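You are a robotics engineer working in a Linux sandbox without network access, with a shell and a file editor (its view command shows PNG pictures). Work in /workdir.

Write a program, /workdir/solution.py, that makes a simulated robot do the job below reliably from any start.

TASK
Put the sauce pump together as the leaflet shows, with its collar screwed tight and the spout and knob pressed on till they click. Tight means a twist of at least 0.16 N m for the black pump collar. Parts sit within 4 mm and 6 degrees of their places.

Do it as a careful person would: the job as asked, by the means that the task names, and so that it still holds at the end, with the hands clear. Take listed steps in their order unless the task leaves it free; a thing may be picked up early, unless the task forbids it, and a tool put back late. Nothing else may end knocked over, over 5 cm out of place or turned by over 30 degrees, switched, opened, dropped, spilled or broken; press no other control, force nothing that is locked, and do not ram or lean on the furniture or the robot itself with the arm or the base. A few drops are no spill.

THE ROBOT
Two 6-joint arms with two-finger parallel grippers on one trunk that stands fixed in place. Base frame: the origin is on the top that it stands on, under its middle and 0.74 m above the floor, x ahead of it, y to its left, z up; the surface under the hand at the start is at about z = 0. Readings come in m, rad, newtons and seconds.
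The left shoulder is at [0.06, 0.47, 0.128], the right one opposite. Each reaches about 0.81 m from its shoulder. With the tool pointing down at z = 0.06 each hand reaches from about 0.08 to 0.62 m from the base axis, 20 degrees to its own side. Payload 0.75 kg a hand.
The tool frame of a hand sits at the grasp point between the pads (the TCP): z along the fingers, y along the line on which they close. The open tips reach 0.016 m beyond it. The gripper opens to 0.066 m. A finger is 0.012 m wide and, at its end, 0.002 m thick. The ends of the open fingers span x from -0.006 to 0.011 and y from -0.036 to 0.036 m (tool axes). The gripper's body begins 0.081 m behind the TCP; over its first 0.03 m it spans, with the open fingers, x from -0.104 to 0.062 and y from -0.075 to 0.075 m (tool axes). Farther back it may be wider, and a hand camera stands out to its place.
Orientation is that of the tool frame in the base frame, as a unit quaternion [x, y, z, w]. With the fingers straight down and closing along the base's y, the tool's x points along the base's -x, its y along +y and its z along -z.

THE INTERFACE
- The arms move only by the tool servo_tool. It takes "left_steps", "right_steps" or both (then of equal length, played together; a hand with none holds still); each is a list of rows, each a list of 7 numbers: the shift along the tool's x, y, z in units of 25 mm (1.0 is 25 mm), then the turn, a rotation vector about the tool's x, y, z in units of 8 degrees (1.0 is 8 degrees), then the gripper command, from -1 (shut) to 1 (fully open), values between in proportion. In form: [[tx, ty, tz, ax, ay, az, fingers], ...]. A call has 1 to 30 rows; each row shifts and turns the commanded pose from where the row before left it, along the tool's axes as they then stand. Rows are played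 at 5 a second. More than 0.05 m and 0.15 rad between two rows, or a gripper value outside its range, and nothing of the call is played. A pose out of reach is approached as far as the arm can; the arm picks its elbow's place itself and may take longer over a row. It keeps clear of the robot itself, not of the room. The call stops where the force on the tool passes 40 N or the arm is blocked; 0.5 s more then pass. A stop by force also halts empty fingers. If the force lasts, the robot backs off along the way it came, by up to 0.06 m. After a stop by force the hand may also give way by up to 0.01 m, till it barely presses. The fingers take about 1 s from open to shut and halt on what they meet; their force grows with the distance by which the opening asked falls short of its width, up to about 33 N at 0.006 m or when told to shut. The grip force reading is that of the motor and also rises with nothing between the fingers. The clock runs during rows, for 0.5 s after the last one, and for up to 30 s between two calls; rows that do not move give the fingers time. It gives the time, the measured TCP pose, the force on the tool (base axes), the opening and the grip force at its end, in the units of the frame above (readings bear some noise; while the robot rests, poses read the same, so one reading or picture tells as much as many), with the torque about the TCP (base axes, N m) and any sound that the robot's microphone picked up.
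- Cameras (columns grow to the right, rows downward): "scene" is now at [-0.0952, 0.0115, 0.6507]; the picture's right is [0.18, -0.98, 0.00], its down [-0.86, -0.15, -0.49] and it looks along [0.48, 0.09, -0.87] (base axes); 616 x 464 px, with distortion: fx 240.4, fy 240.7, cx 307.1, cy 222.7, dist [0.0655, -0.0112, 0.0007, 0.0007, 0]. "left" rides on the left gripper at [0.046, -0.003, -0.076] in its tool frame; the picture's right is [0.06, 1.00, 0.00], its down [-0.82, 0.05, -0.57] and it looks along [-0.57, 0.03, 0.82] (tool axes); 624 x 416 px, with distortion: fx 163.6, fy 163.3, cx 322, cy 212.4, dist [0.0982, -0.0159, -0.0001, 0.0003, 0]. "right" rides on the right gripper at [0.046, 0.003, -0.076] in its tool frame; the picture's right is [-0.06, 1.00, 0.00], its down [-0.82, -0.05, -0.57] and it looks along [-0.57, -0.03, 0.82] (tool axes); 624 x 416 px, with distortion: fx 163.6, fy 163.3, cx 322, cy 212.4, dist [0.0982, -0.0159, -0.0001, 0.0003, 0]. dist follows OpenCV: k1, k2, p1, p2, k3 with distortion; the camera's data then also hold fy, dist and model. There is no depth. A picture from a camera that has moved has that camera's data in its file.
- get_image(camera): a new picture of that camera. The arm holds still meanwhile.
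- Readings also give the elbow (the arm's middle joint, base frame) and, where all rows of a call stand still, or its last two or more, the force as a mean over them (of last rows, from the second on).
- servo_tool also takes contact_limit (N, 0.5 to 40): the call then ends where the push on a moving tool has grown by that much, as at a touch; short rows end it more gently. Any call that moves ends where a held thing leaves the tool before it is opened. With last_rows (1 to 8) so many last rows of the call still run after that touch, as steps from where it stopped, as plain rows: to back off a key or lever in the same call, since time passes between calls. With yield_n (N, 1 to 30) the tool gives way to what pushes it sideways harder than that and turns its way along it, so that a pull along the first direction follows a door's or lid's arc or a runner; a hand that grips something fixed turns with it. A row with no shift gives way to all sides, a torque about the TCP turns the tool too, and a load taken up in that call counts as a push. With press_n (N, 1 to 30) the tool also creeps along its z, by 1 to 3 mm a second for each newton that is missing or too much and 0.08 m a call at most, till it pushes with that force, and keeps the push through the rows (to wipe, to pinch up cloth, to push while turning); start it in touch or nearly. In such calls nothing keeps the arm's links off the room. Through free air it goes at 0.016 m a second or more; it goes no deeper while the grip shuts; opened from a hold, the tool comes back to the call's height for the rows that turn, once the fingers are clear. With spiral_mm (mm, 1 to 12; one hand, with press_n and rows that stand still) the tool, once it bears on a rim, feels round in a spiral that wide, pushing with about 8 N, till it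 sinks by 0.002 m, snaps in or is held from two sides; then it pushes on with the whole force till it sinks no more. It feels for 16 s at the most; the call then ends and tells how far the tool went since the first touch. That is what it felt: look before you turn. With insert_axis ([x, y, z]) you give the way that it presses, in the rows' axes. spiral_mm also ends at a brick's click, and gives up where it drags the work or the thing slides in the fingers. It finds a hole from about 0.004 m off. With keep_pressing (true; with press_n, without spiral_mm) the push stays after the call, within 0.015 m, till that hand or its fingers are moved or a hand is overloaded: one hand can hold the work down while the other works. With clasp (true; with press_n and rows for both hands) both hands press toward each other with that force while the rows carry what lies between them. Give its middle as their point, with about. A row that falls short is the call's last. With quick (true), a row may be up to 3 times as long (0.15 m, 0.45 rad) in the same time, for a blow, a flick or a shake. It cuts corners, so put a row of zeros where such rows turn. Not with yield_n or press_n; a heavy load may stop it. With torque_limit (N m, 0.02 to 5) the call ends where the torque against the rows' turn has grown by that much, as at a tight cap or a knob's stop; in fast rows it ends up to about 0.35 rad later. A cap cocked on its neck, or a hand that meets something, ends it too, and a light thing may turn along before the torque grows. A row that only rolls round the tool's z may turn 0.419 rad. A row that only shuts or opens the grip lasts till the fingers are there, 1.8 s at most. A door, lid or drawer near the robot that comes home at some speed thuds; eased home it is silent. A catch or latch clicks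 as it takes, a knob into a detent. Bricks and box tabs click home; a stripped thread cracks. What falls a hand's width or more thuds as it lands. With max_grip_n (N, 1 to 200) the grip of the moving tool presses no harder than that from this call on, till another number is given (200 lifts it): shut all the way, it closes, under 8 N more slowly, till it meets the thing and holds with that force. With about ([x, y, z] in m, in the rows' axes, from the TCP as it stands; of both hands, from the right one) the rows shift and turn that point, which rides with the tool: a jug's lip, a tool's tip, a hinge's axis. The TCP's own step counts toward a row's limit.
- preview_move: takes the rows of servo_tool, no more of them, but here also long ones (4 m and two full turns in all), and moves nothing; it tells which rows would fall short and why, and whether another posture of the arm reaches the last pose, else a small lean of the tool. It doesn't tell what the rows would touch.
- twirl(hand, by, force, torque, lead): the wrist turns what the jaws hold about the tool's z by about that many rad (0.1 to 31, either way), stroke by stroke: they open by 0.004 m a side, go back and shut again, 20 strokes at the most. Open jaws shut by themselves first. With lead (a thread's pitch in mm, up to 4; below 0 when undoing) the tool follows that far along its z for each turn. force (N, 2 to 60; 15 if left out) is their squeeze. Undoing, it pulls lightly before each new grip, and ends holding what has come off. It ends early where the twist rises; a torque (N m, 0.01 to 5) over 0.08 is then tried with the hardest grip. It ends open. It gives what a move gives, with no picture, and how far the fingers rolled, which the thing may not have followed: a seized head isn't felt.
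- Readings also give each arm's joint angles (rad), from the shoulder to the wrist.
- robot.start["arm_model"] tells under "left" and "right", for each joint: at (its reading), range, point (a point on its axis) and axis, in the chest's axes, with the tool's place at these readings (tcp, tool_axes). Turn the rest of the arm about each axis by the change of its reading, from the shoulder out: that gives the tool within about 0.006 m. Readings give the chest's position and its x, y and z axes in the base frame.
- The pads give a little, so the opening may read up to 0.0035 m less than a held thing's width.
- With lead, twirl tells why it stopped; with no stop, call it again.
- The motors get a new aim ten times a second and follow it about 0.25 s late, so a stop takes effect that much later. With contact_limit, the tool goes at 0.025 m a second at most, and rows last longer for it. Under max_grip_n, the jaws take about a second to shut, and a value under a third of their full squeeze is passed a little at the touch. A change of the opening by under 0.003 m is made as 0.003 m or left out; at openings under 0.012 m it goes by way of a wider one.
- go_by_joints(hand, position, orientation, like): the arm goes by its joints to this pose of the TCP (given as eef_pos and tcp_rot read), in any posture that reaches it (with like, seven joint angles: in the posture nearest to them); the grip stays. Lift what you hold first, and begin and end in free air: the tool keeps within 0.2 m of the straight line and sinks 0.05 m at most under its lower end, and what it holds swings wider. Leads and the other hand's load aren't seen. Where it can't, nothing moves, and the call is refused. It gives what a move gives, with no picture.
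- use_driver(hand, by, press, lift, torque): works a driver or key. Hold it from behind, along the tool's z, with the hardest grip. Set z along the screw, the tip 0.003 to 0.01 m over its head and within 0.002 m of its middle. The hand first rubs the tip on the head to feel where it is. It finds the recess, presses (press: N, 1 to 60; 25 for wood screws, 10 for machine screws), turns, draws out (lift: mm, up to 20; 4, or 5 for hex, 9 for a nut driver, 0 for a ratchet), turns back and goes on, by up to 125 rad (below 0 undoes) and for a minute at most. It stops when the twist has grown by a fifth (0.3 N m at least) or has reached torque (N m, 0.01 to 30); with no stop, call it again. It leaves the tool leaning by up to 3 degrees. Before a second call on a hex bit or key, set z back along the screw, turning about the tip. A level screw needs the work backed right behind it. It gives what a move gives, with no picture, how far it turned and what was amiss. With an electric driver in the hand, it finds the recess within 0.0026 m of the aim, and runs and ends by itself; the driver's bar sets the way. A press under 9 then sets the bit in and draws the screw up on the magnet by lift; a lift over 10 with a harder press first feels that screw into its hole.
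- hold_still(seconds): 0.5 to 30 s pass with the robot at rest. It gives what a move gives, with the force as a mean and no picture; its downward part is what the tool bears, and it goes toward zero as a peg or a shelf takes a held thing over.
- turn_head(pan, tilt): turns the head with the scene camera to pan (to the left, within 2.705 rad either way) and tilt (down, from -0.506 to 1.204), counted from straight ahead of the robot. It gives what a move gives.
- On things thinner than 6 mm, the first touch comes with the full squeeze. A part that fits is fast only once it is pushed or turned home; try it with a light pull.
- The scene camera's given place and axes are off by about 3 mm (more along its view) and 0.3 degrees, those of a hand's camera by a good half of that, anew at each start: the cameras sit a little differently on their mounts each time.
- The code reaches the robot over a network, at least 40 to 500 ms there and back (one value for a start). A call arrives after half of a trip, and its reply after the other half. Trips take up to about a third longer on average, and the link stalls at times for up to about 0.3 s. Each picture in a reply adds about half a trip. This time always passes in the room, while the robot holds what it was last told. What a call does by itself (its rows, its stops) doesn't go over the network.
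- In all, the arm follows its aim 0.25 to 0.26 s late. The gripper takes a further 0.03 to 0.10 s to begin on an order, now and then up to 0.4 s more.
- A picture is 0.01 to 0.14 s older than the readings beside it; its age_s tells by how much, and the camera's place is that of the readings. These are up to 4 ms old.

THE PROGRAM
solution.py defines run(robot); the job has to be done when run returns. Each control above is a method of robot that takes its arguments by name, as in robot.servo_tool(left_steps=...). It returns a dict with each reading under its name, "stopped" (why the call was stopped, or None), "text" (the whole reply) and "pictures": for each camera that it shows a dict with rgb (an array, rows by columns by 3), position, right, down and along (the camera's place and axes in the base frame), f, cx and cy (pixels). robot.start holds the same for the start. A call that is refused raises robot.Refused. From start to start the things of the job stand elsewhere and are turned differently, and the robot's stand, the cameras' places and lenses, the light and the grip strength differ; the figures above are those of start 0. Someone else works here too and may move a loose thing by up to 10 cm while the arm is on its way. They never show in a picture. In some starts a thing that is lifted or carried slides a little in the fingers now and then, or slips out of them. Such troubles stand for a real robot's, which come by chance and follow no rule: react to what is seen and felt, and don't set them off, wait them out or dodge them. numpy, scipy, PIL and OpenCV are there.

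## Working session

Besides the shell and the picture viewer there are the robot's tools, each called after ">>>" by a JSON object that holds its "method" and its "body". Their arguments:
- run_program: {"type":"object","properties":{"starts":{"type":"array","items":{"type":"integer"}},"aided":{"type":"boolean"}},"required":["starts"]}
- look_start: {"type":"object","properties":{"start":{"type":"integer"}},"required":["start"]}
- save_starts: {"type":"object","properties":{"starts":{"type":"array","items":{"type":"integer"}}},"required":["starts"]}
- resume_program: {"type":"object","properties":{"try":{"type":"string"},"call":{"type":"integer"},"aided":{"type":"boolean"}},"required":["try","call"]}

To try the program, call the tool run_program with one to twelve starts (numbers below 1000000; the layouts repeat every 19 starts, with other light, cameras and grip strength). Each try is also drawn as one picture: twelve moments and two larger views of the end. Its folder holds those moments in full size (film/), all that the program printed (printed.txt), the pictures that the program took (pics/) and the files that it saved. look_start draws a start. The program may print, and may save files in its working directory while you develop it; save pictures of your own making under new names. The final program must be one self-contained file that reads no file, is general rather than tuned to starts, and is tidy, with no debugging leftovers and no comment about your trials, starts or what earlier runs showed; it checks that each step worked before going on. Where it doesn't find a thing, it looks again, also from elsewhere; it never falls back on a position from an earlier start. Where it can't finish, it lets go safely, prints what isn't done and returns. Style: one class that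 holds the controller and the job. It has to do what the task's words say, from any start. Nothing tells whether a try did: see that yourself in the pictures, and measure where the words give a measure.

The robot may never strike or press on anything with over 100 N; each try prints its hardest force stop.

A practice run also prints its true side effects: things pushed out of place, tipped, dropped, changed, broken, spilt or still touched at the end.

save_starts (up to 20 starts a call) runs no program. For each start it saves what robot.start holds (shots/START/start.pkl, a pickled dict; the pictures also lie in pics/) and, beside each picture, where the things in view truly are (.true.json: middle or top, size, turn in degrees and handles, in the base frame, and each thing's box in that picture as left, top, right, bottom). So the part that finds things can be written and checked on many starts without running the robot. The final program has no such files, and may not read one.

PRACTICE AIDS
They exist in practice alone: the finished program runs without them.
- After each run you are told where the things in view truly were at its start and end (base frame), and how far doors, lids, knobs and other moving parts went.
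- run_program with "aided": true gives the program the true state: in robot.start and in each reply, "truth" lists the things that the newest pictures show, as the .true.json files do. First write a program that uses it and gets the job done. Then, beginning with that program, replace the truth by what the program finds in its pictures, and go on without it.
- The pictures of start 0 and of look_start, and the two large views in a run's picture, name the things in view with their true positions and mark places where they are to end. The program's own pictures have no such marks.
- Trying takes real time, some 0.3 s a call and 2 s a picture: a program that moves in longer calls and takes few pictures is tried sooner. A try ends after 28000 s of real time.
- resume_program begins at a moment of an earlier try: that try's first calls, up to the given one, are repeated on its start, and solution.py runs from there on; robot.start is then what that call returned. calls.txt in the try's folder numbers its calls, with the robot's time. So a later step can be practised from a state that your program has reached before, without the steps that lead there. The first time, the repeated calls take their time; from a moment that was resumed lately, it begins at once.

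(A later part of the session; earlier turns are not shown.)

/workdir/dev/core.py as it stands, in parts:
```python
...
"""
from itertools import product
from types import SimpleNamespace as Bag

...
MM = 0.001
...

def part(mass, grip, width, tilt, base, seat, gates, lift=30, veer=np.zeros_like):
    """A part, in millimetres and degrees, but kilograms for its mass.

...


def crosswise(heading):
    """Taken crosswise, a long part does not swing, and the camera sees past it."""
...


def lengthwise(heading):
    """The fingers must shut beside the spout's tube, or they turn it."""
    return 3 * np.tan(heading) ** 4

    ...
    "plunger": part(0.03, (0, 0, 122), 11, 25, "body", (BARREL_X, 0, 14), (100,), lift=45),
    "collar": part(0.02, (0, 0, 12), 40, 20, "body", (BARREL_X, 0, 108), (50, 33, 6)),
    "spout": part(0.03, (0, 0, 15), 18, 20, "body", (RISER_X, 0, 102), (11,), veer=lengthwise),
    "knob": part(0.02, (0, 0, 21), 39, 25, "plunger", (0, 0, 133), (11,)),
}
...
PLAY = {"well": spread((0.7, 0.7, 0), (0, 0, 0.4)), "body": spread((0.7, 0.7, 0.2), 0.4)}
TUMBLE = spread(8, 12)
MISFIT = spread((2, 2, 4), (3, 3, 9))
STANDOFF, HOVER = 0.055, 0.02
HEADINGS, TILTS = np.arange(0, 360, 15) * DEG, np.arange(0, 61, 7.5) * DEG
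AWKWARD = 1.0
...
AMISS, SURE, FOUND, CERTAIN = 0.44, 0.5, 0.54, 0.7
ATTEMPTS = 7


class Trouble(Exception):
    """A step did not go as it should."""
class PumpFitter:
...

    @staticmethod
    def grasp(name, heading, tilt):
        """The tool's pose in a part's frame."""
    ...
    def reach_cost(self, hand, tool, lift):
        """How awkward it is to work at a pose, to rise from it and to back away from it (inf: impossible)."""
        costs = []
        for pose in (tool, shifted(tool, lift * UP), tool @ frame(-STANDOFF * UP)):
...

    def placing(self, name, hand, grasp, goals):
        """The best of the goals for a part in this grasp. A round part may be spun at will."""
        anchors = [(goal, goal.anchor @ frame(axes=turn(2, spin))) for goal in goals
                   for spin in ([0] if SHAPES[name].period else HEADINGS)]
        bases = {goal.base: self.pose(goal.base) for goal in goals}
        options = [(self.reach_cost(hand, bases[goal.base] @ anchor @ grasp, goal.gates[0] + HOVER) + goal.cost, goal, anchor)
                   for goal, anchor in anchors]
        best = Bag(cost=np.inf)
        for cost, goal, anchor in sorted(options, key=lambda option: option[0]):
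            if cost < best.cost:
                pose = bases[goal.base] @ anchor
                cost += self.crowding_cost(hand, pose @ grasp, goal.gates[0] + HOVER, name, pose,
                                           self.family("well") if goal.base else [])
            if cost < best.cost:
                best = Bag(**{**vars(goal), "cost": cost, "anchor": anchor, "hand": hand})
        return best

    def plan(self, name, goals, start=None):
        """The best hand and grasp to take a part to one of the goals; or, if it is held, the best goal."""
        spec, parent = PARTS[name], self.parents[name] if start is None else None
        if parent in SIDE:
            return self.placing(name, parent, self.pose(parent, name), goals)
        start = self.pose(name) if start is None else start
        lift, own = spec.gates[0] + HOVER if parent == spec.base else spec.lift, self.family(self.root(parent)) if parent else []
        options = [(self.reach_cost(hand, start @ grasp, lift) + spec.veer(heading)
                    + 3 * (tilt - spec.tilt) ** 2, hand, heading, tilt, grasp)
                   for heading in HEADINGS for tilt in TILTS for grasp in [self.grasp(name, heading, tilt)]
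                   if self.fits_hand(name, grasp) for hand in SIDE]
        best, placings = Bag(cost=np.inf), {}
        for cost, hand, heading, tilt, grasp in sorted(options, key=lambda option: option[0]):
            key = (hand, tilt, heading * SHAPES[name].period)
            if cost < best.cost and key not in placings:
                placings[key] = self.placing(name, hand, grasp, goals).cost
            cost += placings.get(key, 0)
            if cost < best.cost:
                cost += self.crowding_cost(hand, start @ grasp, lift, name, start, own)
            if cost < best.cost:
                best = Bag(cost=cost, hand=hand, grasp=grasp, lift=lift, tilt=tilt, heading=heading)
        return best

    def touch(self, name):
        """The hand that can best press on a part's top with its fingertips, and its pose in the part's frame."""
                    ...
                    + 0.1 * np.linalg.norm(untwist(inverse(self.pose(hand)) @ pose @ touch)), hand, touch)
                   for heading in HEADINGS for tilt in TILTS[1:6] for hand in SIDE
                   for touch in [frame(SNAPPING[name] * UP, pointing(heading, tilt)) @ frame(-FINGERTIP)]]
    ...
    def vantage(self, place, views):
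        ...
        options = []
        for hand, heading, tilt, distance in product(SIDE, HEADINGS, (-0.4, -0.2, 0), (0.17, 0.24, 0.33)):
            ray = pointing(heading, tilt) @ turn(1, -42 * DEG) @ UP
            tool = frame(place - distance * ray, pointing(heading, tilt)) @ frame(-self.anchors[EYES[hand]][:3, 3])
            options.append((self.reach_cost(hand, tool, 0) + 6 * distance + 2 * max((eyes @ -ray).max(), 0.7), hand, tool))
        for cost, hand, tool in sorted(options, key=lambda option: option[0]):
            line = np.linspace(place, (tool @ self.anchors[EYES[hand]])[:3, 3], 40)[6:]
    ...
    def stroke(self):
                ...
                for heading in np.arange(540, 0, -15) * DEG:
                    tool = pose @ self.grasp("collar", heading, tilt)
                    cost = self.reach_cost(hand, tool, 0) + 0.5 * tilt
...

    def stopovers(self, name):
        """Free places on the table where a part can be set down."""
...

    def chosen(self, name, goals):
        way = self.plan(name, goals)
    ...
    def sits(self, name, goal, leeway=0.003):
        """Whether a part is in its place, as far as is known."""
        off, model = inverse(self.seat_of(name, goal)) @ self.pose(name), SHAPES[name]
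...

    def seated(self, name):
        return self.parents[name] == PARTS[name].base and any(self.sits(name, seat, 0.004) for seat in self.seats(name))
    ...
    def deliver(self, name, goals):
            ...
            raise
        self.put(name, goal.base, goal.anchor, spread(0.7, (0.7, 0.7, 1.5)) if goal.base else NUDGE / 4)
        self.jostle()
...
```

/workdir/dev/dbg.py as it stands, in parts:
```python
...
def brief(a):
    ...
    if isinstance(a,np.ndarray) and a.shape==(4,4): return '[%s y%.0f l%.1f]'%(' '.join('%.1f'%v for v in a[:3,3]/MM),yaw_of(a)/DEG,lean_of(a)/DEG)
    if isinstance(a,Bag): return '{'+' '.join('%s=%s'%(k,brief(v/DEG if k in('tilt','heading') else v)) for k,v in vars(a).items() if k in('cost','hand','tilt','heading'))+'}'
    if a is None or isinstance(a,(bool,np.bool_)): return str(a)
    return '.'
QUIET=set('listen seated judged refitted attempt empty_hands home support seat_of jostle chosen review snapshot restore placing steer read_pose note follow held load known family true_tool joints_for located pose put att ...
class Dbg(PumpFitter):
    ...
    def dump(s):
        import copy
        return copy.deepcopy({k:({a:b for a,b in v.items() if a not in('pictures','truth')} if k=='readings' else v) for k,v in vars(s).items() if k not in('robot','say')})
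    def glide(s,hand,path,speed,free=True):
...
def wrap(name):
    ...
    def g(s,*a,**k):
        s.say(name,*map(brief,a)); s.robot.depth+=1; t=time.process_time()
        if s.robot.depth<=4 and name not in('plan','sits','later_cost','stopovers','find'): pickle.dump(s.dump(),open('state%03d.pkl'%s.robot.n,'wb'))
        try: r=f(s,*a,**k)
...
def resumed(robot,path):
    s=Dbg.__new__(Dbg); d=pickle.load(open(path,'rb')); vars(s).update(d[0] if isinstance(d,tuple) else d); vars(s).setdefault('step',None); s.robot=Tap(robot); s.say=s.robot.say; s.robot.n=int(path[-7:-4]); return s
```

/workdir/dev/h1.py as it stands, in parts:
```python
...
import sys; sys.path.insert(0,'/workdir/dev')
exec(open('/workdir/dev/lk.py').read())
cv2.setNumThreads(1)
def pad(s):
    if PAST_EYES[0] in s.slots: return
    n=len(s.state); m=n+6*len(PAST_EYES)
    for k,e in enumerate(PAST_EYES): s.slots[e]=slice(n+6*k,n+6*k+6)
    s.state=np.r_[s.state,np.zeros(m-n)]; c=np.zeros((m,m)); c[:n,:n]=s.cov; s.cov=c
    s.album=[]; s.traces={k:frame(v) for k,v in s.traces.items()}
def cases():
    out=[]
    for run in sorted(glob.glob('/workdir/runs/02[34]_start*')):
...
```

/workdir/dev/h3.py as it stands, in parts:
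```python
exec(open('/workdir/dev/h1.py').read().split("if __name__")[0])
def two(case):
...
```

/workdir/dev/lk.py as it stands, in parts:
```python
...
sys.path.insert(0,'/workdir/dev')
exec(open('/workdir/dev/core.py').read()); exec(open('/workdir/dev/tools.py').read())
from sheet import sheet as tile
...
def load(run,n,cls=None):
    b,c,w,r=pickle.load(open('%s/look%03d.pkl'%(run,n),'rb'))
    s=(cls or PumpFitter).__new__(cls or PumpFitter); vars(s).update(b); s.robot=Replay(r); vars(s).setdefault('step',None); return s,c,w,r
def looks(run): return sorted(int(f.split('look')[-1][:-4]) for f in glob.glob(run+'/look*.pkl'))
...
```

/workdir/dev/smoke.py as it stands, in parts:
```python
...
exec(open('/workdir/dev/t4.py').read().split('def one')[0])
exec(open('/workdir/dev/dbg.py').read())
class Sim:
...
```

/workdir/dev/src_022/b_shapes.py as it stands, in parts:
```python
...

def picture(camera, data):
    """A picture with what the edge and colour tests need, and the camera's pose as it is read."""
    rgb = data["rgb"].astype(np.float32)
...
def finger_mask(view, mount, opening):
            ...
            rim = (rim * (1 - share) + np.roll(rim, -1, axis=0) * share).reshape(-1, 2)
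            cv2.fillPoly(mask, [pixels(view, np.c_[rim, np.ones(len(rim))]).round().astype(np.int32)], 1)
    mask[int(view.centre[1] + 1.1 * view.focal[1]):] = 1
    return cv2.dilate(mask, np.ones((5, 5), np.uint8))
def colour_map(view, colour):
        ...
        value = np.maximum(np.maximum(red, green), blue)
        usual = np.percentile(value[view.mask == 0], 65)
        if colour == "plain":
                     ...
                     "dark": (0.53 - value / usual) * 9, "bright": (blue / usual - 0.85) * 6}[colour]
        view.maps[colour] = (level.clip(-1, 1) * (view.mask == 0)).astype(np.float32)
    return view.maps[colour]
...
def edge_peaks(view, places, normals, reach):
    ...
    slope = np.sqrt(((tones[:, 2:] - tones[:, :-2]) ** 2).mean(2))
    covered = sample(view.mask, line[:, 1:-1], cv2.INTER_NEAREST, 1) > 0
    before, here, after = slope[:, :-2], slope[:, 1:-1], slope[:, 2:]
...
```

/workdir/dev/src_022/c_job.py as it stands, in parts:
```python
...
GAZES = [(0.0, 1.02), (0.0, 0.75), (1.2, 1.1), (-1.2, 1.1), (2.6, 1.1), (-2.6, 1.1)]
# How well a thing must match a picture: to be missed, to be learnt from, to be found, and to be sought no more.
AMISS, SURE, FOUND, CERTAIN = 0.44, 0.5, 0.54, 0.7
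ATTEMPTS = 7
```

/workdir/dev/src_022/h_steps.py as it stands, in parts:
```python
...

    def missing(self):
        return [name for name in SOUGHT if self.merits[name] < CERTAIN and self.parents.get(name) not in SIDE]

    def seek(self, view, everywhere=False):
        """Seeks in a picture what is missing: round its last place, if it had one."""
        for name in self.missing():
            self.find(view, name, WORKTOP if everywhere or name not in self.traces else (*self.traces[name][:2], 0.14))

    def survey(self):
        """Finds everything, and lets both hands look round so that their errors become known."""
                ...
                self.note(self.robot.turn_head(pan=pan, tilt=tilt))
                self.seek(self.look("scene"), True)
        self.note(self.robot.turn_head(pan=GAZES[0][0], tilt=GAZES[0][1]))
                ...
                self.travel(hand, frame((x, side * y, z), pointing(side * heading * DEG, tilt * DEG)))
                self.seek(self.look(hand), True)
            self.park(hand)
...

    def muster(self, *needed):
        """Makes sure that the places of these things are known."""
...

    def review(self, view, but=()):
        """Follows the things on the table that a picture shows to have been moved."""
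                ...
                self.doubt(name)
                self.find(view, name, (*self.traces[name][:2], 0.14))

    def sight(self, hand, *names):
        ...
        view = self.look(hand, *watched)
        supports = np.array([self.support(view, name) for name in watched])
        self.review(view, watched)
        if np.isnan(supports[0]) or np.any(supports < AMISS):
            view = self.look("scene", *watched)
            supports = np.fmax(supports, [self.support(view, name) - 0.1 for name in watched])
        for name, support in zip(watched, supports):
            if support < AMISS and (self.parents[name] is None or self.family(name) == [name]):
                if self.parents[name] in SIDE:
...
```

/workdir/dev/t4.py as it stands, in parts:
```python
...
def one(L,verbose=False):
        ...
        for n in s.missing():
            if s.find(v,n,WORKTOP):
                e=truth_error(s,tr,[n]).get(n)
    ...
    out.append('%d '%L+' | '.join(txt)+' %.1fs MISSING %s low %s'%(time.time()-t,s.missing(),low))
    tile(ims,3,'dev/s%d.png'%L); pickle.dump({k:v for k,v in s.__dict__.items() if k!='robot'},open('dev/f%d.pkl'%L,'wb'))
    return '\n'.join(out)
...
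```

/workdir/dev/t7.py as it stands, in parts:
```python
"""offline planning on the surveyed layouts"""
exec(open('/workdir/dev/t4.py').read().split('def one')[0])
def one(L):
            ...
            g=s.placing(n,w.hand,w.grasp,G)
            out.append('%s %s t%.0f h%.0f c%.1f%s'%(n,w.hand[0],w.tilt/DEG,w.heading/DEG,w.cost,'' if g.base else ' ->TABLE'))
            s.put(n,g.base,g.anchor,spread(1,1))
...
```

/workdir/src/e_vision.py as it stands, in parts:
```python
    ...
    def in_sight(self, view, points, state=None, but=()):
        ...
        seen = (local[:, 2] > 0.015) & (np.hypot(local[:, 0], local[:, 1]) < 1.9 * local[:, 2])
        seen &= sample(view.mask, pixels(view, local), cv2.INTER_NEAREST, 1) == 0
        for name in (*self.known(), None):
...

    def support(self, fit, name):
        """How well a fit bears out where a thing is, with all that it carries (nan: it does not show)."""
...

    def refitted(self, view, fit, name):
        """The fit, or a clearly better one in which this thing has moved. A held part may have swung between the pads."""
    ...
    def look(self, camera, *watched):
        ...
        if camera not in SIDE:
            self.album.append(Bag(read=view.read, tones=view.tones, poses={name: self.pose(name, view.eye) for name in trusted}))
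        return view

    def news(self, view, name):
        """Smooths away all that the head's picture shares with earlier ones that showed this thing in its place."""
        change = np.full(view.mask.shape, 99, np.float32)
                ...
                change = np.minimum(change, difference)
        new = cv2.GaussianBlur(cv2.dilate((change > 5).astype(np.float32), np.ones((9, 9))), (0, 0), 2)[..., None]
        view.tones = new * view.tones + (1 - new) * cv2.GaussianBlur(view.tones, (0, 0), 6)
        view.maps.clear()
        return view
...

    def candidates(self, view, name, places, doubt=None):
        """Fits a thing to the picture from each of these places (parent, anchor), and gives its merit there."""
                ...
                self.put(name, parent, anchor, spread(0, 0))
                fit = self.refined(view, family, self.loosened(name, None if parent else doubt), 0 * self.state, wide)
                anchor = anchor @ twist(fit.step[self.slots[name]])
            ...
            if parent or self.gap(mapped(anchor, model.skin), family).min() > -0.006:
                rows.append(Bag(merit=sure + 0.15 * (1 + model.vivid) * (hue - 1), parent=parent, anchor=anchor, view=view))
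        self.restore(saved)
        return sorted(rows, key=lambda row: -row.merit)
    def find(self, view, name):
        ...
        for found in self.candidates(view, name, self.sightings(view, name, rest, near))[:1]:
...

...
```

View /workdir/dev/v.png

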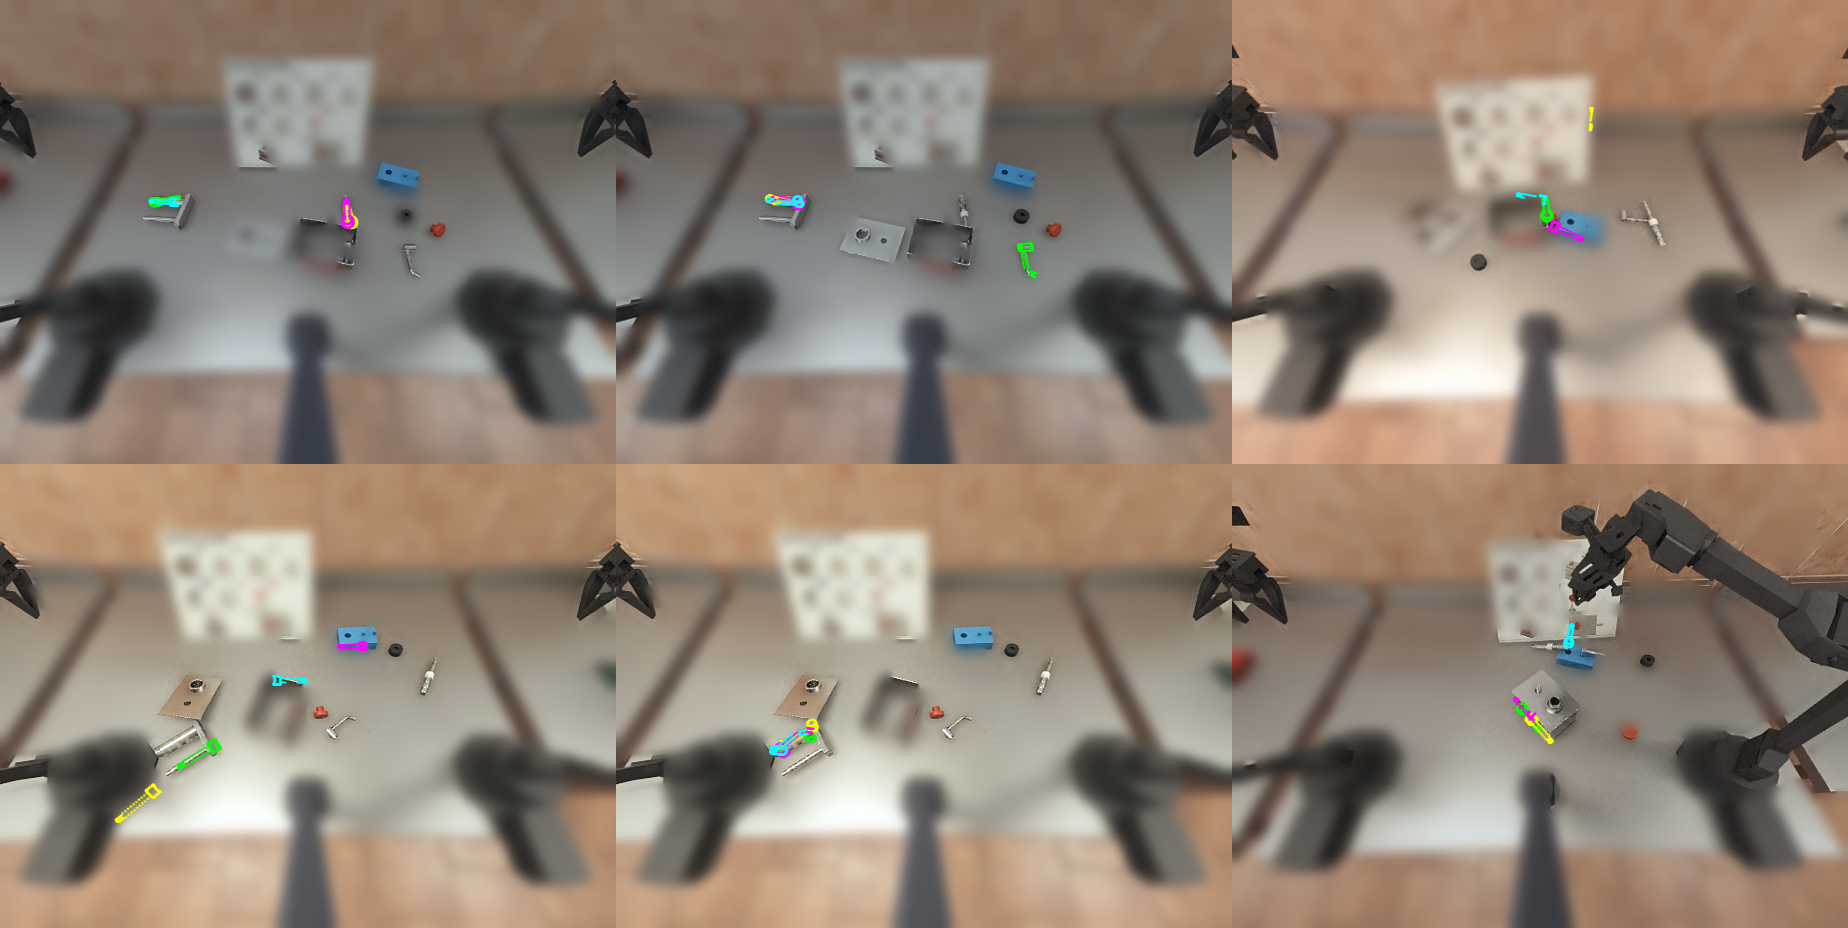

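```bash
cd /workdir && cat > /tmp/e4.py <<'EOF'
exec(open('dev/ed.py').read())
b=Ed('src/b_shapes.py')
b.rep('''def picture(camera, data):
    """A picture with what the edge and colour tests need, and the camera's pose as it is read."""''',
'''COVERED, STALE = 1, 2


def picture(camera, data):
    """A picture with what the edge and colour tests need, and the camera's pose as it is read.
    Its mask marks the pixels that the hand covers, and those whose edges are stale and do not count."""''')
b.rep(".round().astype(np.int32)], 1)",".round().astype(np.int32)], COVERED)")
b.rep("1.1 * view.focal[1]):] = 1","1.1 * view.focal[1]):] = COVERED")
b.rep("usual = np.percentile(value[view.mask == 0], 65)","usual = np.percentile(value[view.mask != COVERED], 65)")
b.rep("(level.clip(-1, 1) * (view.mask == 0))","(level.clip(-1, 1) * (view.mask != COVERED))")
b.rep("cv2.INTER_NEAREST, 1) > 0","cv2.INTER_NEAREST, COVERED) > 0")
e=Ed('src/e_vision.py')
e.rep("cv2.INTER_NEAREST, 1) == 0","cv2.INTER_NEAREST, COVERED) != COVERED")
e.rep('''            self.album.append(Bag(read=view.read, tones=view.tones, poses={name: self.pose(name, view.eye) for name in trusted}))
''','''            poses = {name: self.pose(name, view.eye) for name in names if view.verdicts.get(name, 1) > SURE}
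            self.album.append(Bag(read=view.read, tones=view.tones, poses=poses))
''')
e.rep("Smooths away all that the head's picture shares with earlier ones that showed this thing in its place.",
      "Marks as stale what the head's picture shares with those from before this thing was lost, but for the thing itself.")
e.cut("        new = cv2.GaussianBlur(cv2.dilate","        view.maps.clear()","        view.mask[cv2.erode(change.__neg__(), np.ones((7, 7))) > -5] = STALE\n")
e.rep("cv2.erode(change.__neg__(), np.ones((7, 7))) > -5","cv2.dilate(change, np.ones((7, 7))) < 5")
e.rep('''lying any way up on the table or on a ledge, or in a place made for it."""''',
      '''lying any way up on the table or on a ledge, in a place made for it,
        or straight below where it was."""''')
e.rep('''        for rest in SHAPES[name].rests:
            groups.append(self.sightings(view, name, rest, near))
''','''        groups.append([(None, shifted(self.traces[name], -fall * UP)) for fall in np.arange(0, self.traces[name][2, 3], 0.012)])
        for rest in SHAPES[name].rests:
            groups.append(self.sightings(view, name, rest, near))
''')
e.cut("        lead.merit = (shares @","        self.restore(saved)",'''        # Things seldom rest aslant, and what did not fall far still lies the same way up.
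        aslant = min(abs(lean_of(lead.pose) - lean_of(rest)) for rest in SHAPES[name].rests) > 15 * DEG
        same = abs(lean_of(lead.pose) - lean_of(self.traces[name])) < 15 * DEG and 0.03 > self.traces[name][2, 3] - lead.pose[2, 3]
        lead.merit = (shares @ np.nan_to_num([self.support(fit, name) for fit in fits]) / (shares.sum() + 6)
                      - 20 * max(afloat - 0.004, 0) - 0.04 * aslant + 0.04 * same)
''')
h=Ed('src/h_steps.py')
h.cut("    def missing(self)","    def survey(",'''    def missing(self):
        return [name for name in SOUGHT if self.merits[name] < CERTAIN and name not in self.traces]

    def seek(self, view):
        for name in self.missing():
            self.find(view, name)

''')
h.rep('''self.seek(self.look("scene"), True)''','''self.seek(self.look("scene"))''')
h.rep('''self.seek(self.look(hand), True)''','''self.seek(self.look(hand))''')
h.cut("    def muster(","    def review(",'''    def hunt(self, name):
        """Seeks a lost thing, however it may lie, till pictures from several sides agree on it."""
        trace, views, leads, near = self.traces.setdefault(name, frame((0.3, 0, 0))), [], [], WORKTOP
        for hand in SIDE:
            self.park(hand)
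        view = self.news(self.look("scene"), name)
        for eye in PAST_EYES:
            if views:
                hopes = [lead.middle for lead in leads if lead.merit > (SURE if lead.shown < 3 else LIKELY)]
                place = hopes[0] if hopes else np.r_[self.random.normal(trace[:2, 3], 0.03 * len(views)), 0.02]
                hand, tool = self.vantage(place, views)
                self.park(OTHER[hand])
                self.travel(hand, tool)
                view, near = self.look(hand), (*place[:2], 0.2)
            # The picture keeps the place that its camera had.
            self.put(eye, view.eye, np.eye(4), spread(0, 0))
            self.attach(eye, None)
            view.eye = eye
            views.append(view)
            leads = self.ranked(views, name, leads + self.leads(view, name, near))
            best, second = (leads + 2 * [Bag(merit=0, shown=0)])[:2]
            if best.shown > 2 and best.merit > max(LIKELY, second.merit + 0.04):
                break
        if best.shown < 2 or best.merit < FOUND:
            raise Trouble(f"the {name} was not found")
        self.restore(best.outcome)
        self.merits[name] = best.merit

    def muster(self, *needed):
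        """Makes sure that the places of these things are known."""
        self.review(self.look("scene"))
        for name in needed:
            if name not in self.known():
                self.hunt(self.root(name))

''')
h.rep("self.find(view, name, (*self.traces[name][:2], 0.14))","self.find(view, name)")
h.cut("        supports = np.array([self.support(view, name)","        for name, support in zip",'''        self.review(view, watched)
        supports = [self.support(view, name) for name in watched]
        if np.isnan(supports[0]) or np.any(np.less(supports, AMISS)):
            other = self.look("scene", *watched)
            supports = [self.support(view, name, other) for name in watched]
''')
e.cut("    def support(","    def refitted(",'''    def support(self, name, *fits):
        """How well these fits bear out where a thing is, with all that it carries (nan: it does not show)."""
        votes = [(fit.verdicts[kin], fit.shares[kin]) for fit in fits for kin in self.family(name) if kin in fit.verdicts]
        return np.average([verdict for verdict, _ in votes], weights=[share for _, share in votes]) if votes else np.nan

''')
import re
for f in ('src/e_vision.py','src/h_steps.py'):
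    s=open(f).read()
    s=s.replace("self.support(view, name, other)","self.support(name, view, other)")
    s=re.sub(r"self\.support\((fit|view|other), name\)",r"self.support(name, \1)",s)
    open(f,'w').write(s)
c=Ed('src/c_job.py')
c.rep("""to be missed, to be learnt from, to be found, and to be sought no more.
AMISS, SURE, FOUND, CERTAIN = 0.44, 0.5, 0.54, 0.7""","""to be missed, to be learnt from, to be found, to be likely, and to be sought no more.
AMISS, SURE, FOUND, LIKELY, CERTAIN = 0.44, 0.5, 0.54, 0.66, 0.7""")
EOF
python3 /tmp/e4.py && grep -n "support(" src/*.py | cut -c1-170; grep -n "sits False" -B8 -A3 runs/022_start60/log.txt | cut -c1-170 | head -40; grep -n "look" runs/022_start57/log.txt | grep -B1 -A2 "scene" | grep ":0\.[0-4]" | head -5 | cut -c1-220
```

```text
src/e_vision.py:149:    def support(self, name, *fits):
src/e_vision.py:158:            if not swing or self.support(name, fit) < CERTAIN + 0.04:
src/e_vision.py:162:                        and not self.support(name, other) < self.support(name, fit) + 0.03):
src/e_vision.py:176:            if name in names and name not in self.done and (self.parents[name] == camera or self.support(name, fit) >= 0):
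src/e_vision.py:313:        lead.merit = (shares @ np.nan_to_num([self.support(name, fit) for fit in fits]) / (shares.sum() + 6)
src/h_steps.py:65:            if self.parents[name] is None and name not in but and self.support(name, view) < AMISS:
src/h_steps.py:74:        supports = [self.support(name, view) for name in watched]
src/h_steps.py:77:            supports = [self.support(name, view, other) for name in watched]
153- 74   135      = sits True 0.0s
154- 74   135     let_go left
155- 75   138      bear 0 [277.9 92.1 116.5 y4 l165.4] F [-2.   6.  -1.5] T [-0.4  -0.04 -0.12] w 29.4 [('body', [0.283, 0.057, 0.069], 1), ('plunger', [0.297, -0.089, 0.
156- 76   140      squeeze left 0.0504 -> 50.6 0.1
157- 77   142      push  left z 174.2 err [ 0.6 -0.9  4.4] 0.6 F [ 0.3 -1.1 -2.7] w 50.6 T -0.01
158- 78   142     look left well:0.89 holder:0.90 leaflet:0.86 body:0.88 lid:0.84 plunger:0.82 collar:0.90 spout:0.87 | err body(0.3 -0.3 -0.0 0.2 0.2)
159- 78   142        on well body [-0.2 0.9 12.0 y-180 l0.2]
160- 78   142    sits body {cost=0} 0.004
161: 78   142    = sits False 0.0s
162- 78   142    sits body {cost=0} 0.004
163- 78   142    = sits True 0.0s
164- 78   142   = fit True 14.7s
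--
314-165   276      push  left z 172.3 err [ 0.5 -0.3 -0.4] 0.2 F [ 0.1 -0.8  3.9] w 10.9 T -0.05
315-166   278      push  left z 168.6 err [ 0.4  0.4 -0.1] 0.1 F [ 0.8 -1.8  3.2] w 10.9 T 0.03
316-167   279      push  left z 164.9 err [0.2 0.2 0.2] 0.2 F [ 0.9 -1.   3. ] w 10.9 T -0.03
317-168   280      push  left z 161.2 err [-0.2  0.3  0.4] 0.6 F [ 0.7 -0.7  3.2] w 10.9 T -0.08
318-169   282      push  left z 160.9 err [ 1.2 -0.4  4.2] 0.8 F [0.3 1.  9.9] w 10.9 T 0.04
319-170   282      look left well:0.85 leaflet:0.90 body:0.87 lid:0.86 plunger:0.89 | err plunger(1.8 -2.0 2.7 0.0 6.3)
320-170   282         in hand plunger grip pt [ 6.3 -0.4  8.8] axis [-0.414 -0.013 -0.91 ] world [282.1 82.9 29.1 y-97 l6.3]
321-170   282      sits plunger {cost=0.002544 hand=left}
322:170   282      = sits False 0.0s
323-171   284      push  left z 161.2 err [ 0.7 -0.6  3.1] 0.5 F [-2.2  3.7 -2.8] w 10.9 T 0.03
324-171   284      stir left [275.5 94.9 158.2 y-69 l149.8] [281.9 84.0 29.1 y-97 l6.1] 0.0034 0
325-172   285       push  left z 161.2 err [ 1.2 -0.5  3.1] 0.4 F [ 1.3  0.  -2.5] w 10.9 T 0.04
--
328-175   290       push  left z 161.3 err [-1.  -1.5  3.1] 0.6 F [ 3.5 -7.6  2.5] w 10.9 T -0.09
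329-176   292       push  left z 161.2 err [ 2.8 -0.4  3. ] 0.5 F [-1.3  4.   1. ] w 10.9 T -0.04
330-177   295       push  left z 161.4 err [-1.6 -1.3  3.1] 0.6 F [ 3.3 -5.1  2.3] w 10.9 T -0.05
331-178   296       push  left z 161.3 err [ 1.1 -1.1  3.2] 0.5 F [ 5.6 -8.5  1.3] w 10.9 T 0.04
332-179   299      push  left z 161.3 err [0.9 0.7 4.5] 0.5 F [-3.6  9.8  2.7] w 10.9 T 0.03
333-180   299      look left well:0.88 leaflet:0.89 body:0.86 lid:0.86 plunger:0.82 knob:0.87 | err plunger(-0.9 1.8 3.1 0.0 -0.4)
334-180   299         in hand plunger grip pt [ 6.5 -0.4  8.7] axis [-0.443 -0.012 -0.896] world [276.3 96.1 29.1 y-98 l1.6]
335-180   299      sits plunger {cost=0.002544 hand=left}
336:180   299      = sits False 0.0s
337-181   301      push  left z 172.0 err [-0.3  0.6 -0.7] 0.6 F [-0.1 -0.4 -5.1] w 10.9 T -0.06
338-182   303      push  left z 168.0 err [ 0.   0.4 -0.8] 0.4 F [-2.1  4.5  0.6] w 10.9 T -0.08
339-183   303      look left well:0.88 holder:0.79 leaflet:0.90 body:0.86 lid:0.88 plunger:0.87 knob:0.86 | err body(-0.3 -0.2 -0.2 0.5 0.2) plunger(-0.6 2.0 2.4 0.0 -0.3
--
345-187   309      push  left z 169.4 err [0.7 0.4 0.4] 0.2 F [ 3.6 -2.4 -2.7] w 10.9 T -0.03
194: 88   196      look left leaflet:0.35 body:0.86 lid:0.84 knob:0.84 | err body(0.8 0.0 0.8 -1.1 0.2) lid(0.7 1.8 1.0 -0.5 -0.7)
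```

```bash
cd /workdir && python3 --version && cat > /tmp/e5.py <<'EOF'
exec(open('dev/ed.py').read())
Ed('src/a_base.py').rep("from itertools import product\n","from functools import lru_cache\nfrom itertools import product\n")
c=Ed('src/c_job.py')
c.cut("def part(","def crosswise",'''def part(mass, grip, width, tilt, base, seat, gates, lift=30, veer=np.zeros_like, spare=0):
    """A part, in millimetres and degrees, but kilograms for its mass.

    It is taken at grip (or lower by spare), where it is this wide, best with the tool at this tilt; veer gives the
    cost of the tool's heading. It is clear of its first place when raised by lift. It belongs at seat in the frame
    of base, and gates are the heights above the seat at which it enters or passes over something.
    """
    return Bag(mass=mass, grip=np.array(grip) * MM, spare=spare * MM, width=width * MM, opening=width * MM + FINGER_ROOM,
               tilt=tilt * DEG, base=base, seat=frame(np.array(seat) * MM), gates=np.array(gates) * MM, lift=lift * MM, veer=veer)


''')
c.rep("return 3 * np.tan(heading) ** 4","return 3 * min(np.tan(heading) ** 4, 1)")
c.rep("(50, 33, 6)),","(50, 33, 6), spare=4),")
c.rep("veer=lengthwise),","veer=lengthwise, spare=9),")
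c.rep("(0, 0, 133), (11,)),","(0, 0, 133), (11,), spare=2.5),")
c.rep("TUMBLE = spread(8, 12)","SETTLE, TUMBLE = spread((8, 8, 1.5), (2.5, 2.5, 8)), spread(8, 12)")
c.rep("HEADINGS, TILTS = np.arange(0, 360, 15) * DEG, np.arange(0, 61, 7.5) * DEG","HEADINGS, TILTS = np.arange(0, 360, 15) * DEG, np.arange(-180, 180, 7.5) * DEG")
c.rep("ATTEMPTS = 7","ATTEMPTS = 10")
c.rep('''class Trouble(''','''def grasp_of(name, heading, tilt, lower=0.0):
    """The tool's pose in a part's frame."""
    return frame(PARTS[name].grip - lower * UP, pointing(heading, tilt)) @ frame(-PAD)


@lru_cache(None)
def grasps_of(name):
    """The grasps in which nothing but the pads meets a part, each with a key that is the same for those alike."""
    spec, grasps = PARTS[name], []
    for lower, heading, tilt in product({0.0, spec.spare}, HEADINGS, TILTS):
        grasp = grasp_of(name, heading, tilt, lower)
        balls = np.vstack([hand_balls(grasp, opening) for opening in (spec.opening, spec.width + 0.004)])
        if np.all(clearance(SHAPES[name], balls[:, :3]) > balls[:, 3] - 0.0005):
            grasps.append((grasp, (lower, heading * SHAPES[name].period, tilt)))
    return grasps


def grasp_cost(name, grasp):
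    """How far a grasp is from the one that suits a part best."""
    spec = PARTS[name]
    heading, tilt = np.arctan2(-grasp[0, 1], grasp[1, 1]), np.arctan2(-grasp[2, 0], -grasp[2, 2])
    return spec.veer(heading) + 3 * (tilt - spec.tilt) ** 2 + 150 * max(spec.grip[2] - mapped(grasp, PAD)[2], 0)


class Trouble(''')
g=Ed('src/g_plan.py')
g.cut("    @staticmethod\n    def grasp(","        costs = []",'''    def reach_cost(self, hand, tool, lift, opening=0.0):
        """How awkward it is to work at a pose, to rise from it and to back away from it (inf: impossible)."""
        balls = hand_balls(tool, opening)
        if tool[2, 2] > 0.2 or (balls[:, 2] - balls[:, 3]).min() < -0.001:
            return np.inf
''')
g.cut("    @staticmethod\n    def fits_hand(","    def touch(",'''    def placing(self, name, hand, grasp, goals):
        """The best of the goals for a part in this grasp, which matters less for a stopover. A round part may be spun at will."""
        bases, style = {goal.base: self.pose(goal.base) for goal in goals}, grasp_cost(name, grasp)
        options = [(self.reach_cost(hand, bases[goal.base] @ anchor @ grasp, goal.gates[0] + HOVER, PARTS[name].opening)
                    + goal.cost + (style if goal.base else min(style, 1 + 0.1 * style)), goal, anchor)
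                   for goal in goals for spin in ([0] if SHAPES[name].period else HEADINGS)
                   for anchor in [goal.anchor @ frame(axes=turn(2, spin))]]
        best = Bag(cost=np.inf)
        for cost, goal, anchor in sorted(options, key=lambda option: option[0]):
            if cost < best.cost:
                pose = bases[goal.base] @ anchor
                cost += self.crowding_cost(hand, pose @ grasp, goal.gates[0] + HOVER, name, pose,
                                           self.family("well") if goal.base else [])
            if cost < best.cost:
                best = Bag(**{**vars(goal), "cost": cost, "anchor": anchor, "hand": hand})
        return best

    def picking(self, name, parent, start, goals, placings):
        """The best hand and grasp to take a part from a pose to one of the goals. What these cost is kept in placings."""
        spec, own = PARTS[name], self.family(self.root(parent)) if parent else []
        lift, least = spec.gates[0] + HOVER if parent == spec.base else spec.lift, min(goal.cost for goal in goals)
        options = [(self.reach_cost(hand, start @ grasp, lift, spec.opening), grasp_cost(name, grasp), hand, grasp, key)
                   for grasp, key in grasps_of(name) for hand in SIDE]
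        best = Bag(cost=np.inf)
        for cost, style, hand, grasp, key in sorted(options, key=lambda option: option[0] + option[1]):
            if cost + least + min(style, 1 + 0.1 * style) >= best.cost:
                continue
            if (hand, key) not in placings:
                placings[hand, key] = self.placing(name, hand, grasp, goals).cost
            cost += placings[hand, key]
            if cost < best.cost:
                cost += self.crowding_cost(hand, start @ grasp, lift, name, start, own)
            if cost < best.cost:
                best = Bag(cost=cost, hand=hand, grasp=grasp, lift=lift)
        return best

    def plan(self, name, goals):
        """The best way to take a part to one of the goals; or, if it is held, the best goal."""
        parent = self.parents[name]
        if parent in SIDE:
            return self.placing(name, parent, self.pose(parent, name), goals)
        return self.picking(name, parent, self.pose(name), goals, {})

''')
g.rep("for tilt in TILTS[1:6] for hand","for tilt in np.arange(1, 6) * 7.5 * DEG for hand")
g.rep('self.grasp("collar"','grasp_of("collar"',2)
g.cut("    def stopovers(","    def chosen(",'''    def stopovers(self, name, rest=np.eye(4)):
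        """Free places on the table where a part can be set down, resting in this way."""
        spots = np.mgrid[0.14:0.4:0.02, -0.3:0.31:0.02, :1].reshape(3, -1).T
        goals = []
        for yaw in HEADINGS[::3] if SHAPES[name].period or abs(rest[2, 2]) < 0.99 else [0]:
            pose = frame(axes=turn(2, yaw)) @ rest
            skin = mapped(pose, SHAPES[name].skin)
            free = spots[self.gap((spots[:, None] + skin).reshape(-1, 3), [name]).reshape(len(spots), -1).min(1) > 0.035]
            for centre in (self.pose(name)[:3, 3], (0.2, 0, 0), (0.25, 0.25, 0), (0.25, -0.25, 0)) if len(free) else ():
                anchor = shifted(pose, free[np.argmin(np.linalg.norm(free - centre, axis=1))])
                goals.append(Bag(base=None, anchor=anchor, gates=[0.004], cost=0))
        return goals

    def goals(self, name):
        """The seats of a part and, as long as the way is awkward, stopovers at which it is ever less upright."""
        goals = self.seats(name)
        if name == "body":
            later = [self.later_cost(seat.anchor) for seat in goals]
            for seat, cost in zip(goals, later):
                seat.cost = cost - min(later)
        for count, rest in enumerate(SHAPES[name].rests):
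            if self.plan(name, goals).cost < AWKWARD * (1 + 6 * count):
                break
            stopovers, placings = self.stopovers(name, rest), {}
            for goal in stopovers:
                goal.cost = self.picking(name, None, goal.anchor, goals, placings).cost + 0.7 * AWKWARD
            goals += [goal for goal in stopovers if goal.cost < np.inf]
        return goals

''')
g.rep("for hand, heading, tilt, distance in product(SIDE, HEADINGS, (-0.4, -0.2, 0), (0.17, 0.24, 0.33)):","for hand, heading, tilt, distance in product(SIDE, HEADINGS, (-0.4, -0.2, 0), (0.22, 0.27, 0.33)):")
g.rep('''            options.append((self.reach_cost(hand, tool, 0) + 6 * distance + 2 * max((eyes @ -ray).max(), 0.7), hand, tool))
''','''            if tool[2, 3] > 0.16 and not self.held(hand):
                options.append((self.reach_cost(hand, tool, 0) + 6 * distance + 2 * max((eyes @ -ray).max(), 0.7), hand, tool))
''')
h=Ed('src/h_steps.py')
h.cut('''        """Whether a part is in its place''',"    def seated(",'''        """Whether a part is in its place, as far as is known. On the table, it is enough that it is down."""
        seat, model = self.seat_of(name, goal), SHAPES[name]
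        if goal.base is None:
            return (self.pose(name) - seat)[2, 3] < 0.012
        off = inverse(seat) @ self.pose(name)
        misses = [abs(yaw_of(off)) * model.radius * bool(model.period) / 1.5]
        if name not in self.clicked:
            misses += [np.linalg.norm(off[:2, 3]) / 2, off[2, 3] / np.clip(goal.gates[-1] / 0.006, 1, 2), lean_of(off) * model.radius]
        return max(misses) < leeway

''')
h.rep("if goal.base else NUDGE / 4)","if goal.base else SETTLE / 2)")
e=Ed('src/e_vision.py')
e.rep("def candidates(self, view, name, places, doubt=None):","def candidates(self, view, name, places, doubt):")
e.rep("self.loosened(name, None if parent else doubt), 0 * self.state, wide)","self.loosened(name, doubt), 0 * self.state, wide)")
e.rep("parent=parent, anchor=anchor, view=view))","\n                                parent=parent, anchor=anchor, doubt=doubt, view=view))")
e.rep("(hue - 1), \n","(hue - 1),\n")
e.rep("self.sightings(view, name, rest, near))[:1]:","self.sightings(view, name, rest, near), NUDGE)[:1]:")
e.cut("        groups = [[(base, anchor)]","    def weigh(",'''        groups = [([(base, anchor)], MISFIT) for base, anchor in homes if base in self.known()]
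        groups.append(([(None, shifted(self.traces[name], -fall * UP)) for fall in np.arange(0, self.traces[name][2, 3], 0.012)], TUMBLE))
        for rest in SHAPES[name].rests:
            places = self.sightings(view, name, rest, near)
            groups += [(places, SETTLE), (places, TUMBLE)] if name in PARTS else [(places, NUDGE)]
            for ledge, height in LEDGES.items():
                if name in PARTS and ledge in self.known() and np.linalg.norm(self.pose(ledge)[:2, 3] - near[:2]) < near[2]:
                    top = (*self.pose(ledge)[:2, 3], SHAPES[ledge].radius)
                    groups.append((self.sightings(view, name, shifted(rest, height * UP), top)[:6], TUMBLE))
        leads = [lead for group in groups for lead in self.candidates(view, name, *group)[:3]]
        return sorted(leads, key=lambda lead: -lead.merit)[:16]

''')
e.rep("self.loosened(name, None if lead.parent or name not in PARTS else TUMBLE)","self.loosened(name, lead.doubt)")
e.rep("        aslant = min(abs(lean_of(lead.pose) - lean_of(rest)) for rest in SHAPES[name].rests) > 15 * DEG\n","")
e.rep("0.04 * aslant","0.04 * (lead.doubt is TUMBLE)")
d=Ed('dev/dbg.py')
d.rep("if k not in('robot','say')})","if k not in('robot','say','album')})")
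d.rep("QUIET=set('listen ","QUIET=set('candidates weigh leads news picking listen ")
d.rep("vars(s).setdefault('step',None); s.robot=Tap","vars(s).setdefault('step',None); pad(s); s.robot=Tap")
d.rep("    if isinstance(a,Bag): return '{'+' '.join('%s=%s'%(k,brief(v/DEG if k in('tilt','heading') else v)) for k,v in vars(a).items() if k in('cost','hand','tilt','heading'))+'}'",
"""    if isinstance(a,Bag): return '{'+' '.join('%s=%s'%(k,'h%.0f t%.0f z%.1f'%(np.arctan2(-v[0,1],v[1,1])/DEG,np.arctan2(-v[2,0],-v[2,2])/DEG,mapped(v,PAD)[2]/MM) if k=='grasp' else brief(v)) for k,v in vars(a).items() if k in('cost','hand','grasp','merit','shown','pose','base') or k=='anchor' and getattr(a,'base',1) is None)+'}'
    if isinstance(a,list) and a and hasattr(a[0],'shown'): return ' '.join(map(brief,a[:3]))""")
d.rep("not in('plan','sits','later_cost','stopovers','find')","not in('plan','sits','later_cost','stopovers','find','ranked')")
open('dev/tools.py','a').write('''def pad(s):
    vars(s).setdefault('album',[])
    if PAST_EYES[0] in s.slots: return
    n=len(s.state); m=n+6*len(PAST_EYES)
    for k,e in enumerate(PAST_EYES): s.slots[e]=slice(n+6*k,n+6*k+6)
    s.state=np.r_[s.state,np.zeros(m-n)]; c=np.zeros((m,m)); c[:n,:n]=s.cov; s.cov=c
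    s.traces={k:frame(v) for k,v in s.traces.items()}
''')
Ed('dev/h1.py').cut("def pad(s)","def cases","")
Ed('dev/lk.py').rep("vars(s).setdefault('step',None); return","vars(s).setdefault('step',None); pad(s); return")
t=Ed('dev/t4.py')
t.rep("            if s.find(v,n,WORKTOP):","            m=s.merits[n]; s.find(v,n)\n            if s.merits[n]>m:")
t.rep("if k!='robot'}","if k not in('robot','album')}")
Ed('dev/t7.py').rep("w.tilt/DEG,w.heading/DEG","np.arctan2(-w.grasp[2,0],-w.grasp[2,2])/DEG,np.arctan2(-w.grasp[0,1],w.grasp[1,1])/DEG")
EOF
python3 /tmp/e5.py && cat src/*.py > dev/core.py && time python3 dev/t4.py | sed 's/ MISSING/\n     MISSING/' | cut -c1-330 | grep -v "MISSING \[\] low \[\]"
```

```text
Python 3.13.15Traceback (most recent call last):
  File "/tmp/e5.py", line 23, in <module>
    c.rep('''class Trouble(''','''def grasp_of(name, heading, tilt, lower=0.0):
    ~~~~~^^^^^^^^^^^^^^^^^^^^^^^^^^^^^^^^^^^^^^^^^^^^^^^^^^^^^^^^^^^^^^^^^^^^^^
        """The tool's pose in a part's frame."""
        ^^^^^^^^^^^^^^^^^^^^^^^^^^^^^^^^^^^^^^^^
    ...<21 lines>...
    
    
    class Trouble(''')
    ^^^^^^^^^^^^^^^^^^
  File "<string>", line 4, in rep
AssertionError: ('/workdir/src/c_job.py', 'class Trouble(', 0)
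```

```bash
cd /workdir && grep -n "class Trouble" src/*.py; head -12 src/d_filter.py; python3 - <<'EOF'
s=open('/tmp/e5.py').read()
i=s.index("c.rep('''class Trouble(")
s="exec(open('dev/ed.py').read())\nc=Ed('src/d_filter.py')\n"+s[i:]
open('/tmp/e5b.py','w').write(s)
EOF
python3 /tmp/e5b.py && cat src/*.py > dev/core.py && time python3 dev/t4.py | sed 's/ MISSING/\n     MISSING/' | cut -c1-330 | grep -v "MISSING \[\] low \[\]"
```

```text
src/d_filter.py:1:class Trouble(Exception):
class Trouble(Exception):
    """A step did not go as it should."""


class PumpFitter:
    """Estimates where things are, plans and plays the arms' moves, and does the job."""

    def __init__(self, robot):
        self.robot = robot
        self.random = np.random.default_rng(0)
        self.readings, self.joints, self.wishes, self.aims, self.astray = {}, {}, {}, {}, set(SIDE)
        self.grips = dict.fromkeys(SIDE, FULL_OPENING)
0 well@0 0.82 6/1 | holder@0 0.86 6/-0 | knob@0 0.81 6/0 | collar@0 0.82 7/0 | lid@0 0.84 7/0 | body@0 0.86 6/1 | leaflet@0 0.84 10/0 20.4s
     MISSING [] low ['l2:plunger 0.37']
1 well@0 0.77 4/0 | holder@0 0.86 8/0 | knob@0 0.73 5/0 | collar@0 0.82 5/0 | lid@0 0.85 3/0 | body@0 0.86 7/-0 | leaflet@0 0.82 3/0 21.2s
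2 well@0 0.59 6/0 | holder@0 0.76 4/-0 | knob@0 0.81 4/0 | collar@0 0.83 4/0 | lid@0 0.84 4/-0 | body@0 0.85 9/-0 | leaflet@0 0.81 5/0 23.6s
3 well@0 0.78 3/0 | holder@0 0.85 3/0 | knob@0 0.82 4/0 | collar@0 0.77 4/0 | lid@0 0.84 4/0 | body@0 0.79 2/-1 | leaflet@0 0.82 8/-0 26.4s
4 well@0 0.77 4/-0 | holder@0 0.79 5/0 | knob@0 0.82 5/0 | collar@0 0.85 4/0 | lid@0 0.86 5/-1 | body@0 0.86 6/0 | leaflet@0 0.83 4/-0 27.5s
5 well@0 0.58 3/0 | holder@0 0.85 4/-0 | knob@0 0.82 3/0 | collar@0 0.84 3/0 | lid@0 0.81 2/0 | body@0 0.86 5/0 | leaflet@0 0.80 3/0 19.1s
6 well@0 0.59 4/-0 | holder@0 0.79 3/-1 | knob@0 0.82 3/0 | collar@0 0.82 3/0 | lid@0 0.85 2/-1 | body@0 0.84 3/-1 | leaflet@0 0.78 4/-1 28.9s
     MISSING [] low ['r6:lid 0.49']
7 well@0 0.86 6/0 | holder@0 0.86 7/-0 | knob@0 0.82 5/0 | collar@0 0.84 5/0 | lid@0 0.86 3/0 | body@0 0.85 5/1 | leaflet@0 0.80 1/1 31.3s
8 well@0 0.64 4/1 | holder@0 0.81 6/-0 | knob@0 0.80 4/0 | collar@0 0.80 7/0 | lid@0 0.82 3/1 | body@0 0.80 6/1 | leaflet@0 0.82 3/-0 14.6s
9 well@0 0.84 4/0 | holder@0 0.82 5/-0 | knob@0 0.74 5/0 | collar@0 0.72 4/0 | lid@0 0.78 5/0 | body@0 0.89 3/-0 40.5s
     MISSING ['leaflet'] low []
10 well@0 0.69 4/-0 | holder@0 0.85 3/0 | knob@0 0.81 3/0 | collar@0 0.82 3/0 | lid@0 0.84 3/1 | body@0 0.84 3/1 | leaflet@1 0.79 6/-0 27.2s
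11 well@0 0.77 1/0 | holder@0 0.71 3/0 | knob@0 0.81 2/0 | collar@0 0.82 2/0 | lid@0 0.86 0/0 | body@0 0.81 3/-0 | leaflet@0 0.80 4/1 27.7s
12 well@0 0.78 6/0 | holder@0 0.84 7/-0 | knob@0 0.81 5/0 | collar@0 0.82 6/0 | lid@0 0.86 5/0 | body@0 0.83 9/-1 | leaflet@0 0.78 2/0 21.1s
     MISSING [] low ['r8:lid 0.40']
13 well@0 0.66 4/1 | holder@0 0.82 7/-0 | knob@0 0.82 5/0 | collar@0 0.82 6/0 | lid@0 0.88 5/0 | body@0 0.86 6/1 | leaflet@0 0.78 7/-0 25.3s
14 well@0 0.79 4/-0 | holder@0 0.76 5/-0 | knob@0 0.82 4/0 | collar@0 0.82 4/0 | lid@0 0.85 3/0 | body@0 0.82 6/2 | leaflet@0 0.80 4/1 29.5s
15 well@0 0.58 8/1 | holder@0 0.83 7/0 | knob@0 0.82 7/0 | collar@0 0.83 7/0 | lid@0 0.85 8/1 | body@0 0.86 10/-1 | leaflet@0 0.79 11/1 24.5s
16 well@0 0.71 4/-0 | holder@0 0.87 5/0 | knob@0 0.80 4/0 | collar@0 0.83 3/0 | lid@0 0.84 3/-0 | body@0 0.85 8/-1 | leaflet@0 0.83 4/-1 18.2s
17 well@0 0.80 6/1 | holder@0 0.86 8/0 | knob@0 0.81 6/0 | collar@0 0.82 7/0 | lid@0 0.87 5/-0 | body@0 0.81 10/2 | leaflet@0 0.80 6/0 20.2s
18 well@0 0.80 8/-0 | holder@0 0.78 7/-1 | knob@0 0.81 8/0 | lid@0 0.86 6/-0 | body@0 0.83 9/1 | leaflet@0 0.80 4/0 | collar@2 0.80 4/0 32.4s
real	4m10.729s
user	7m58.372s
sys	0m3.244s
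```

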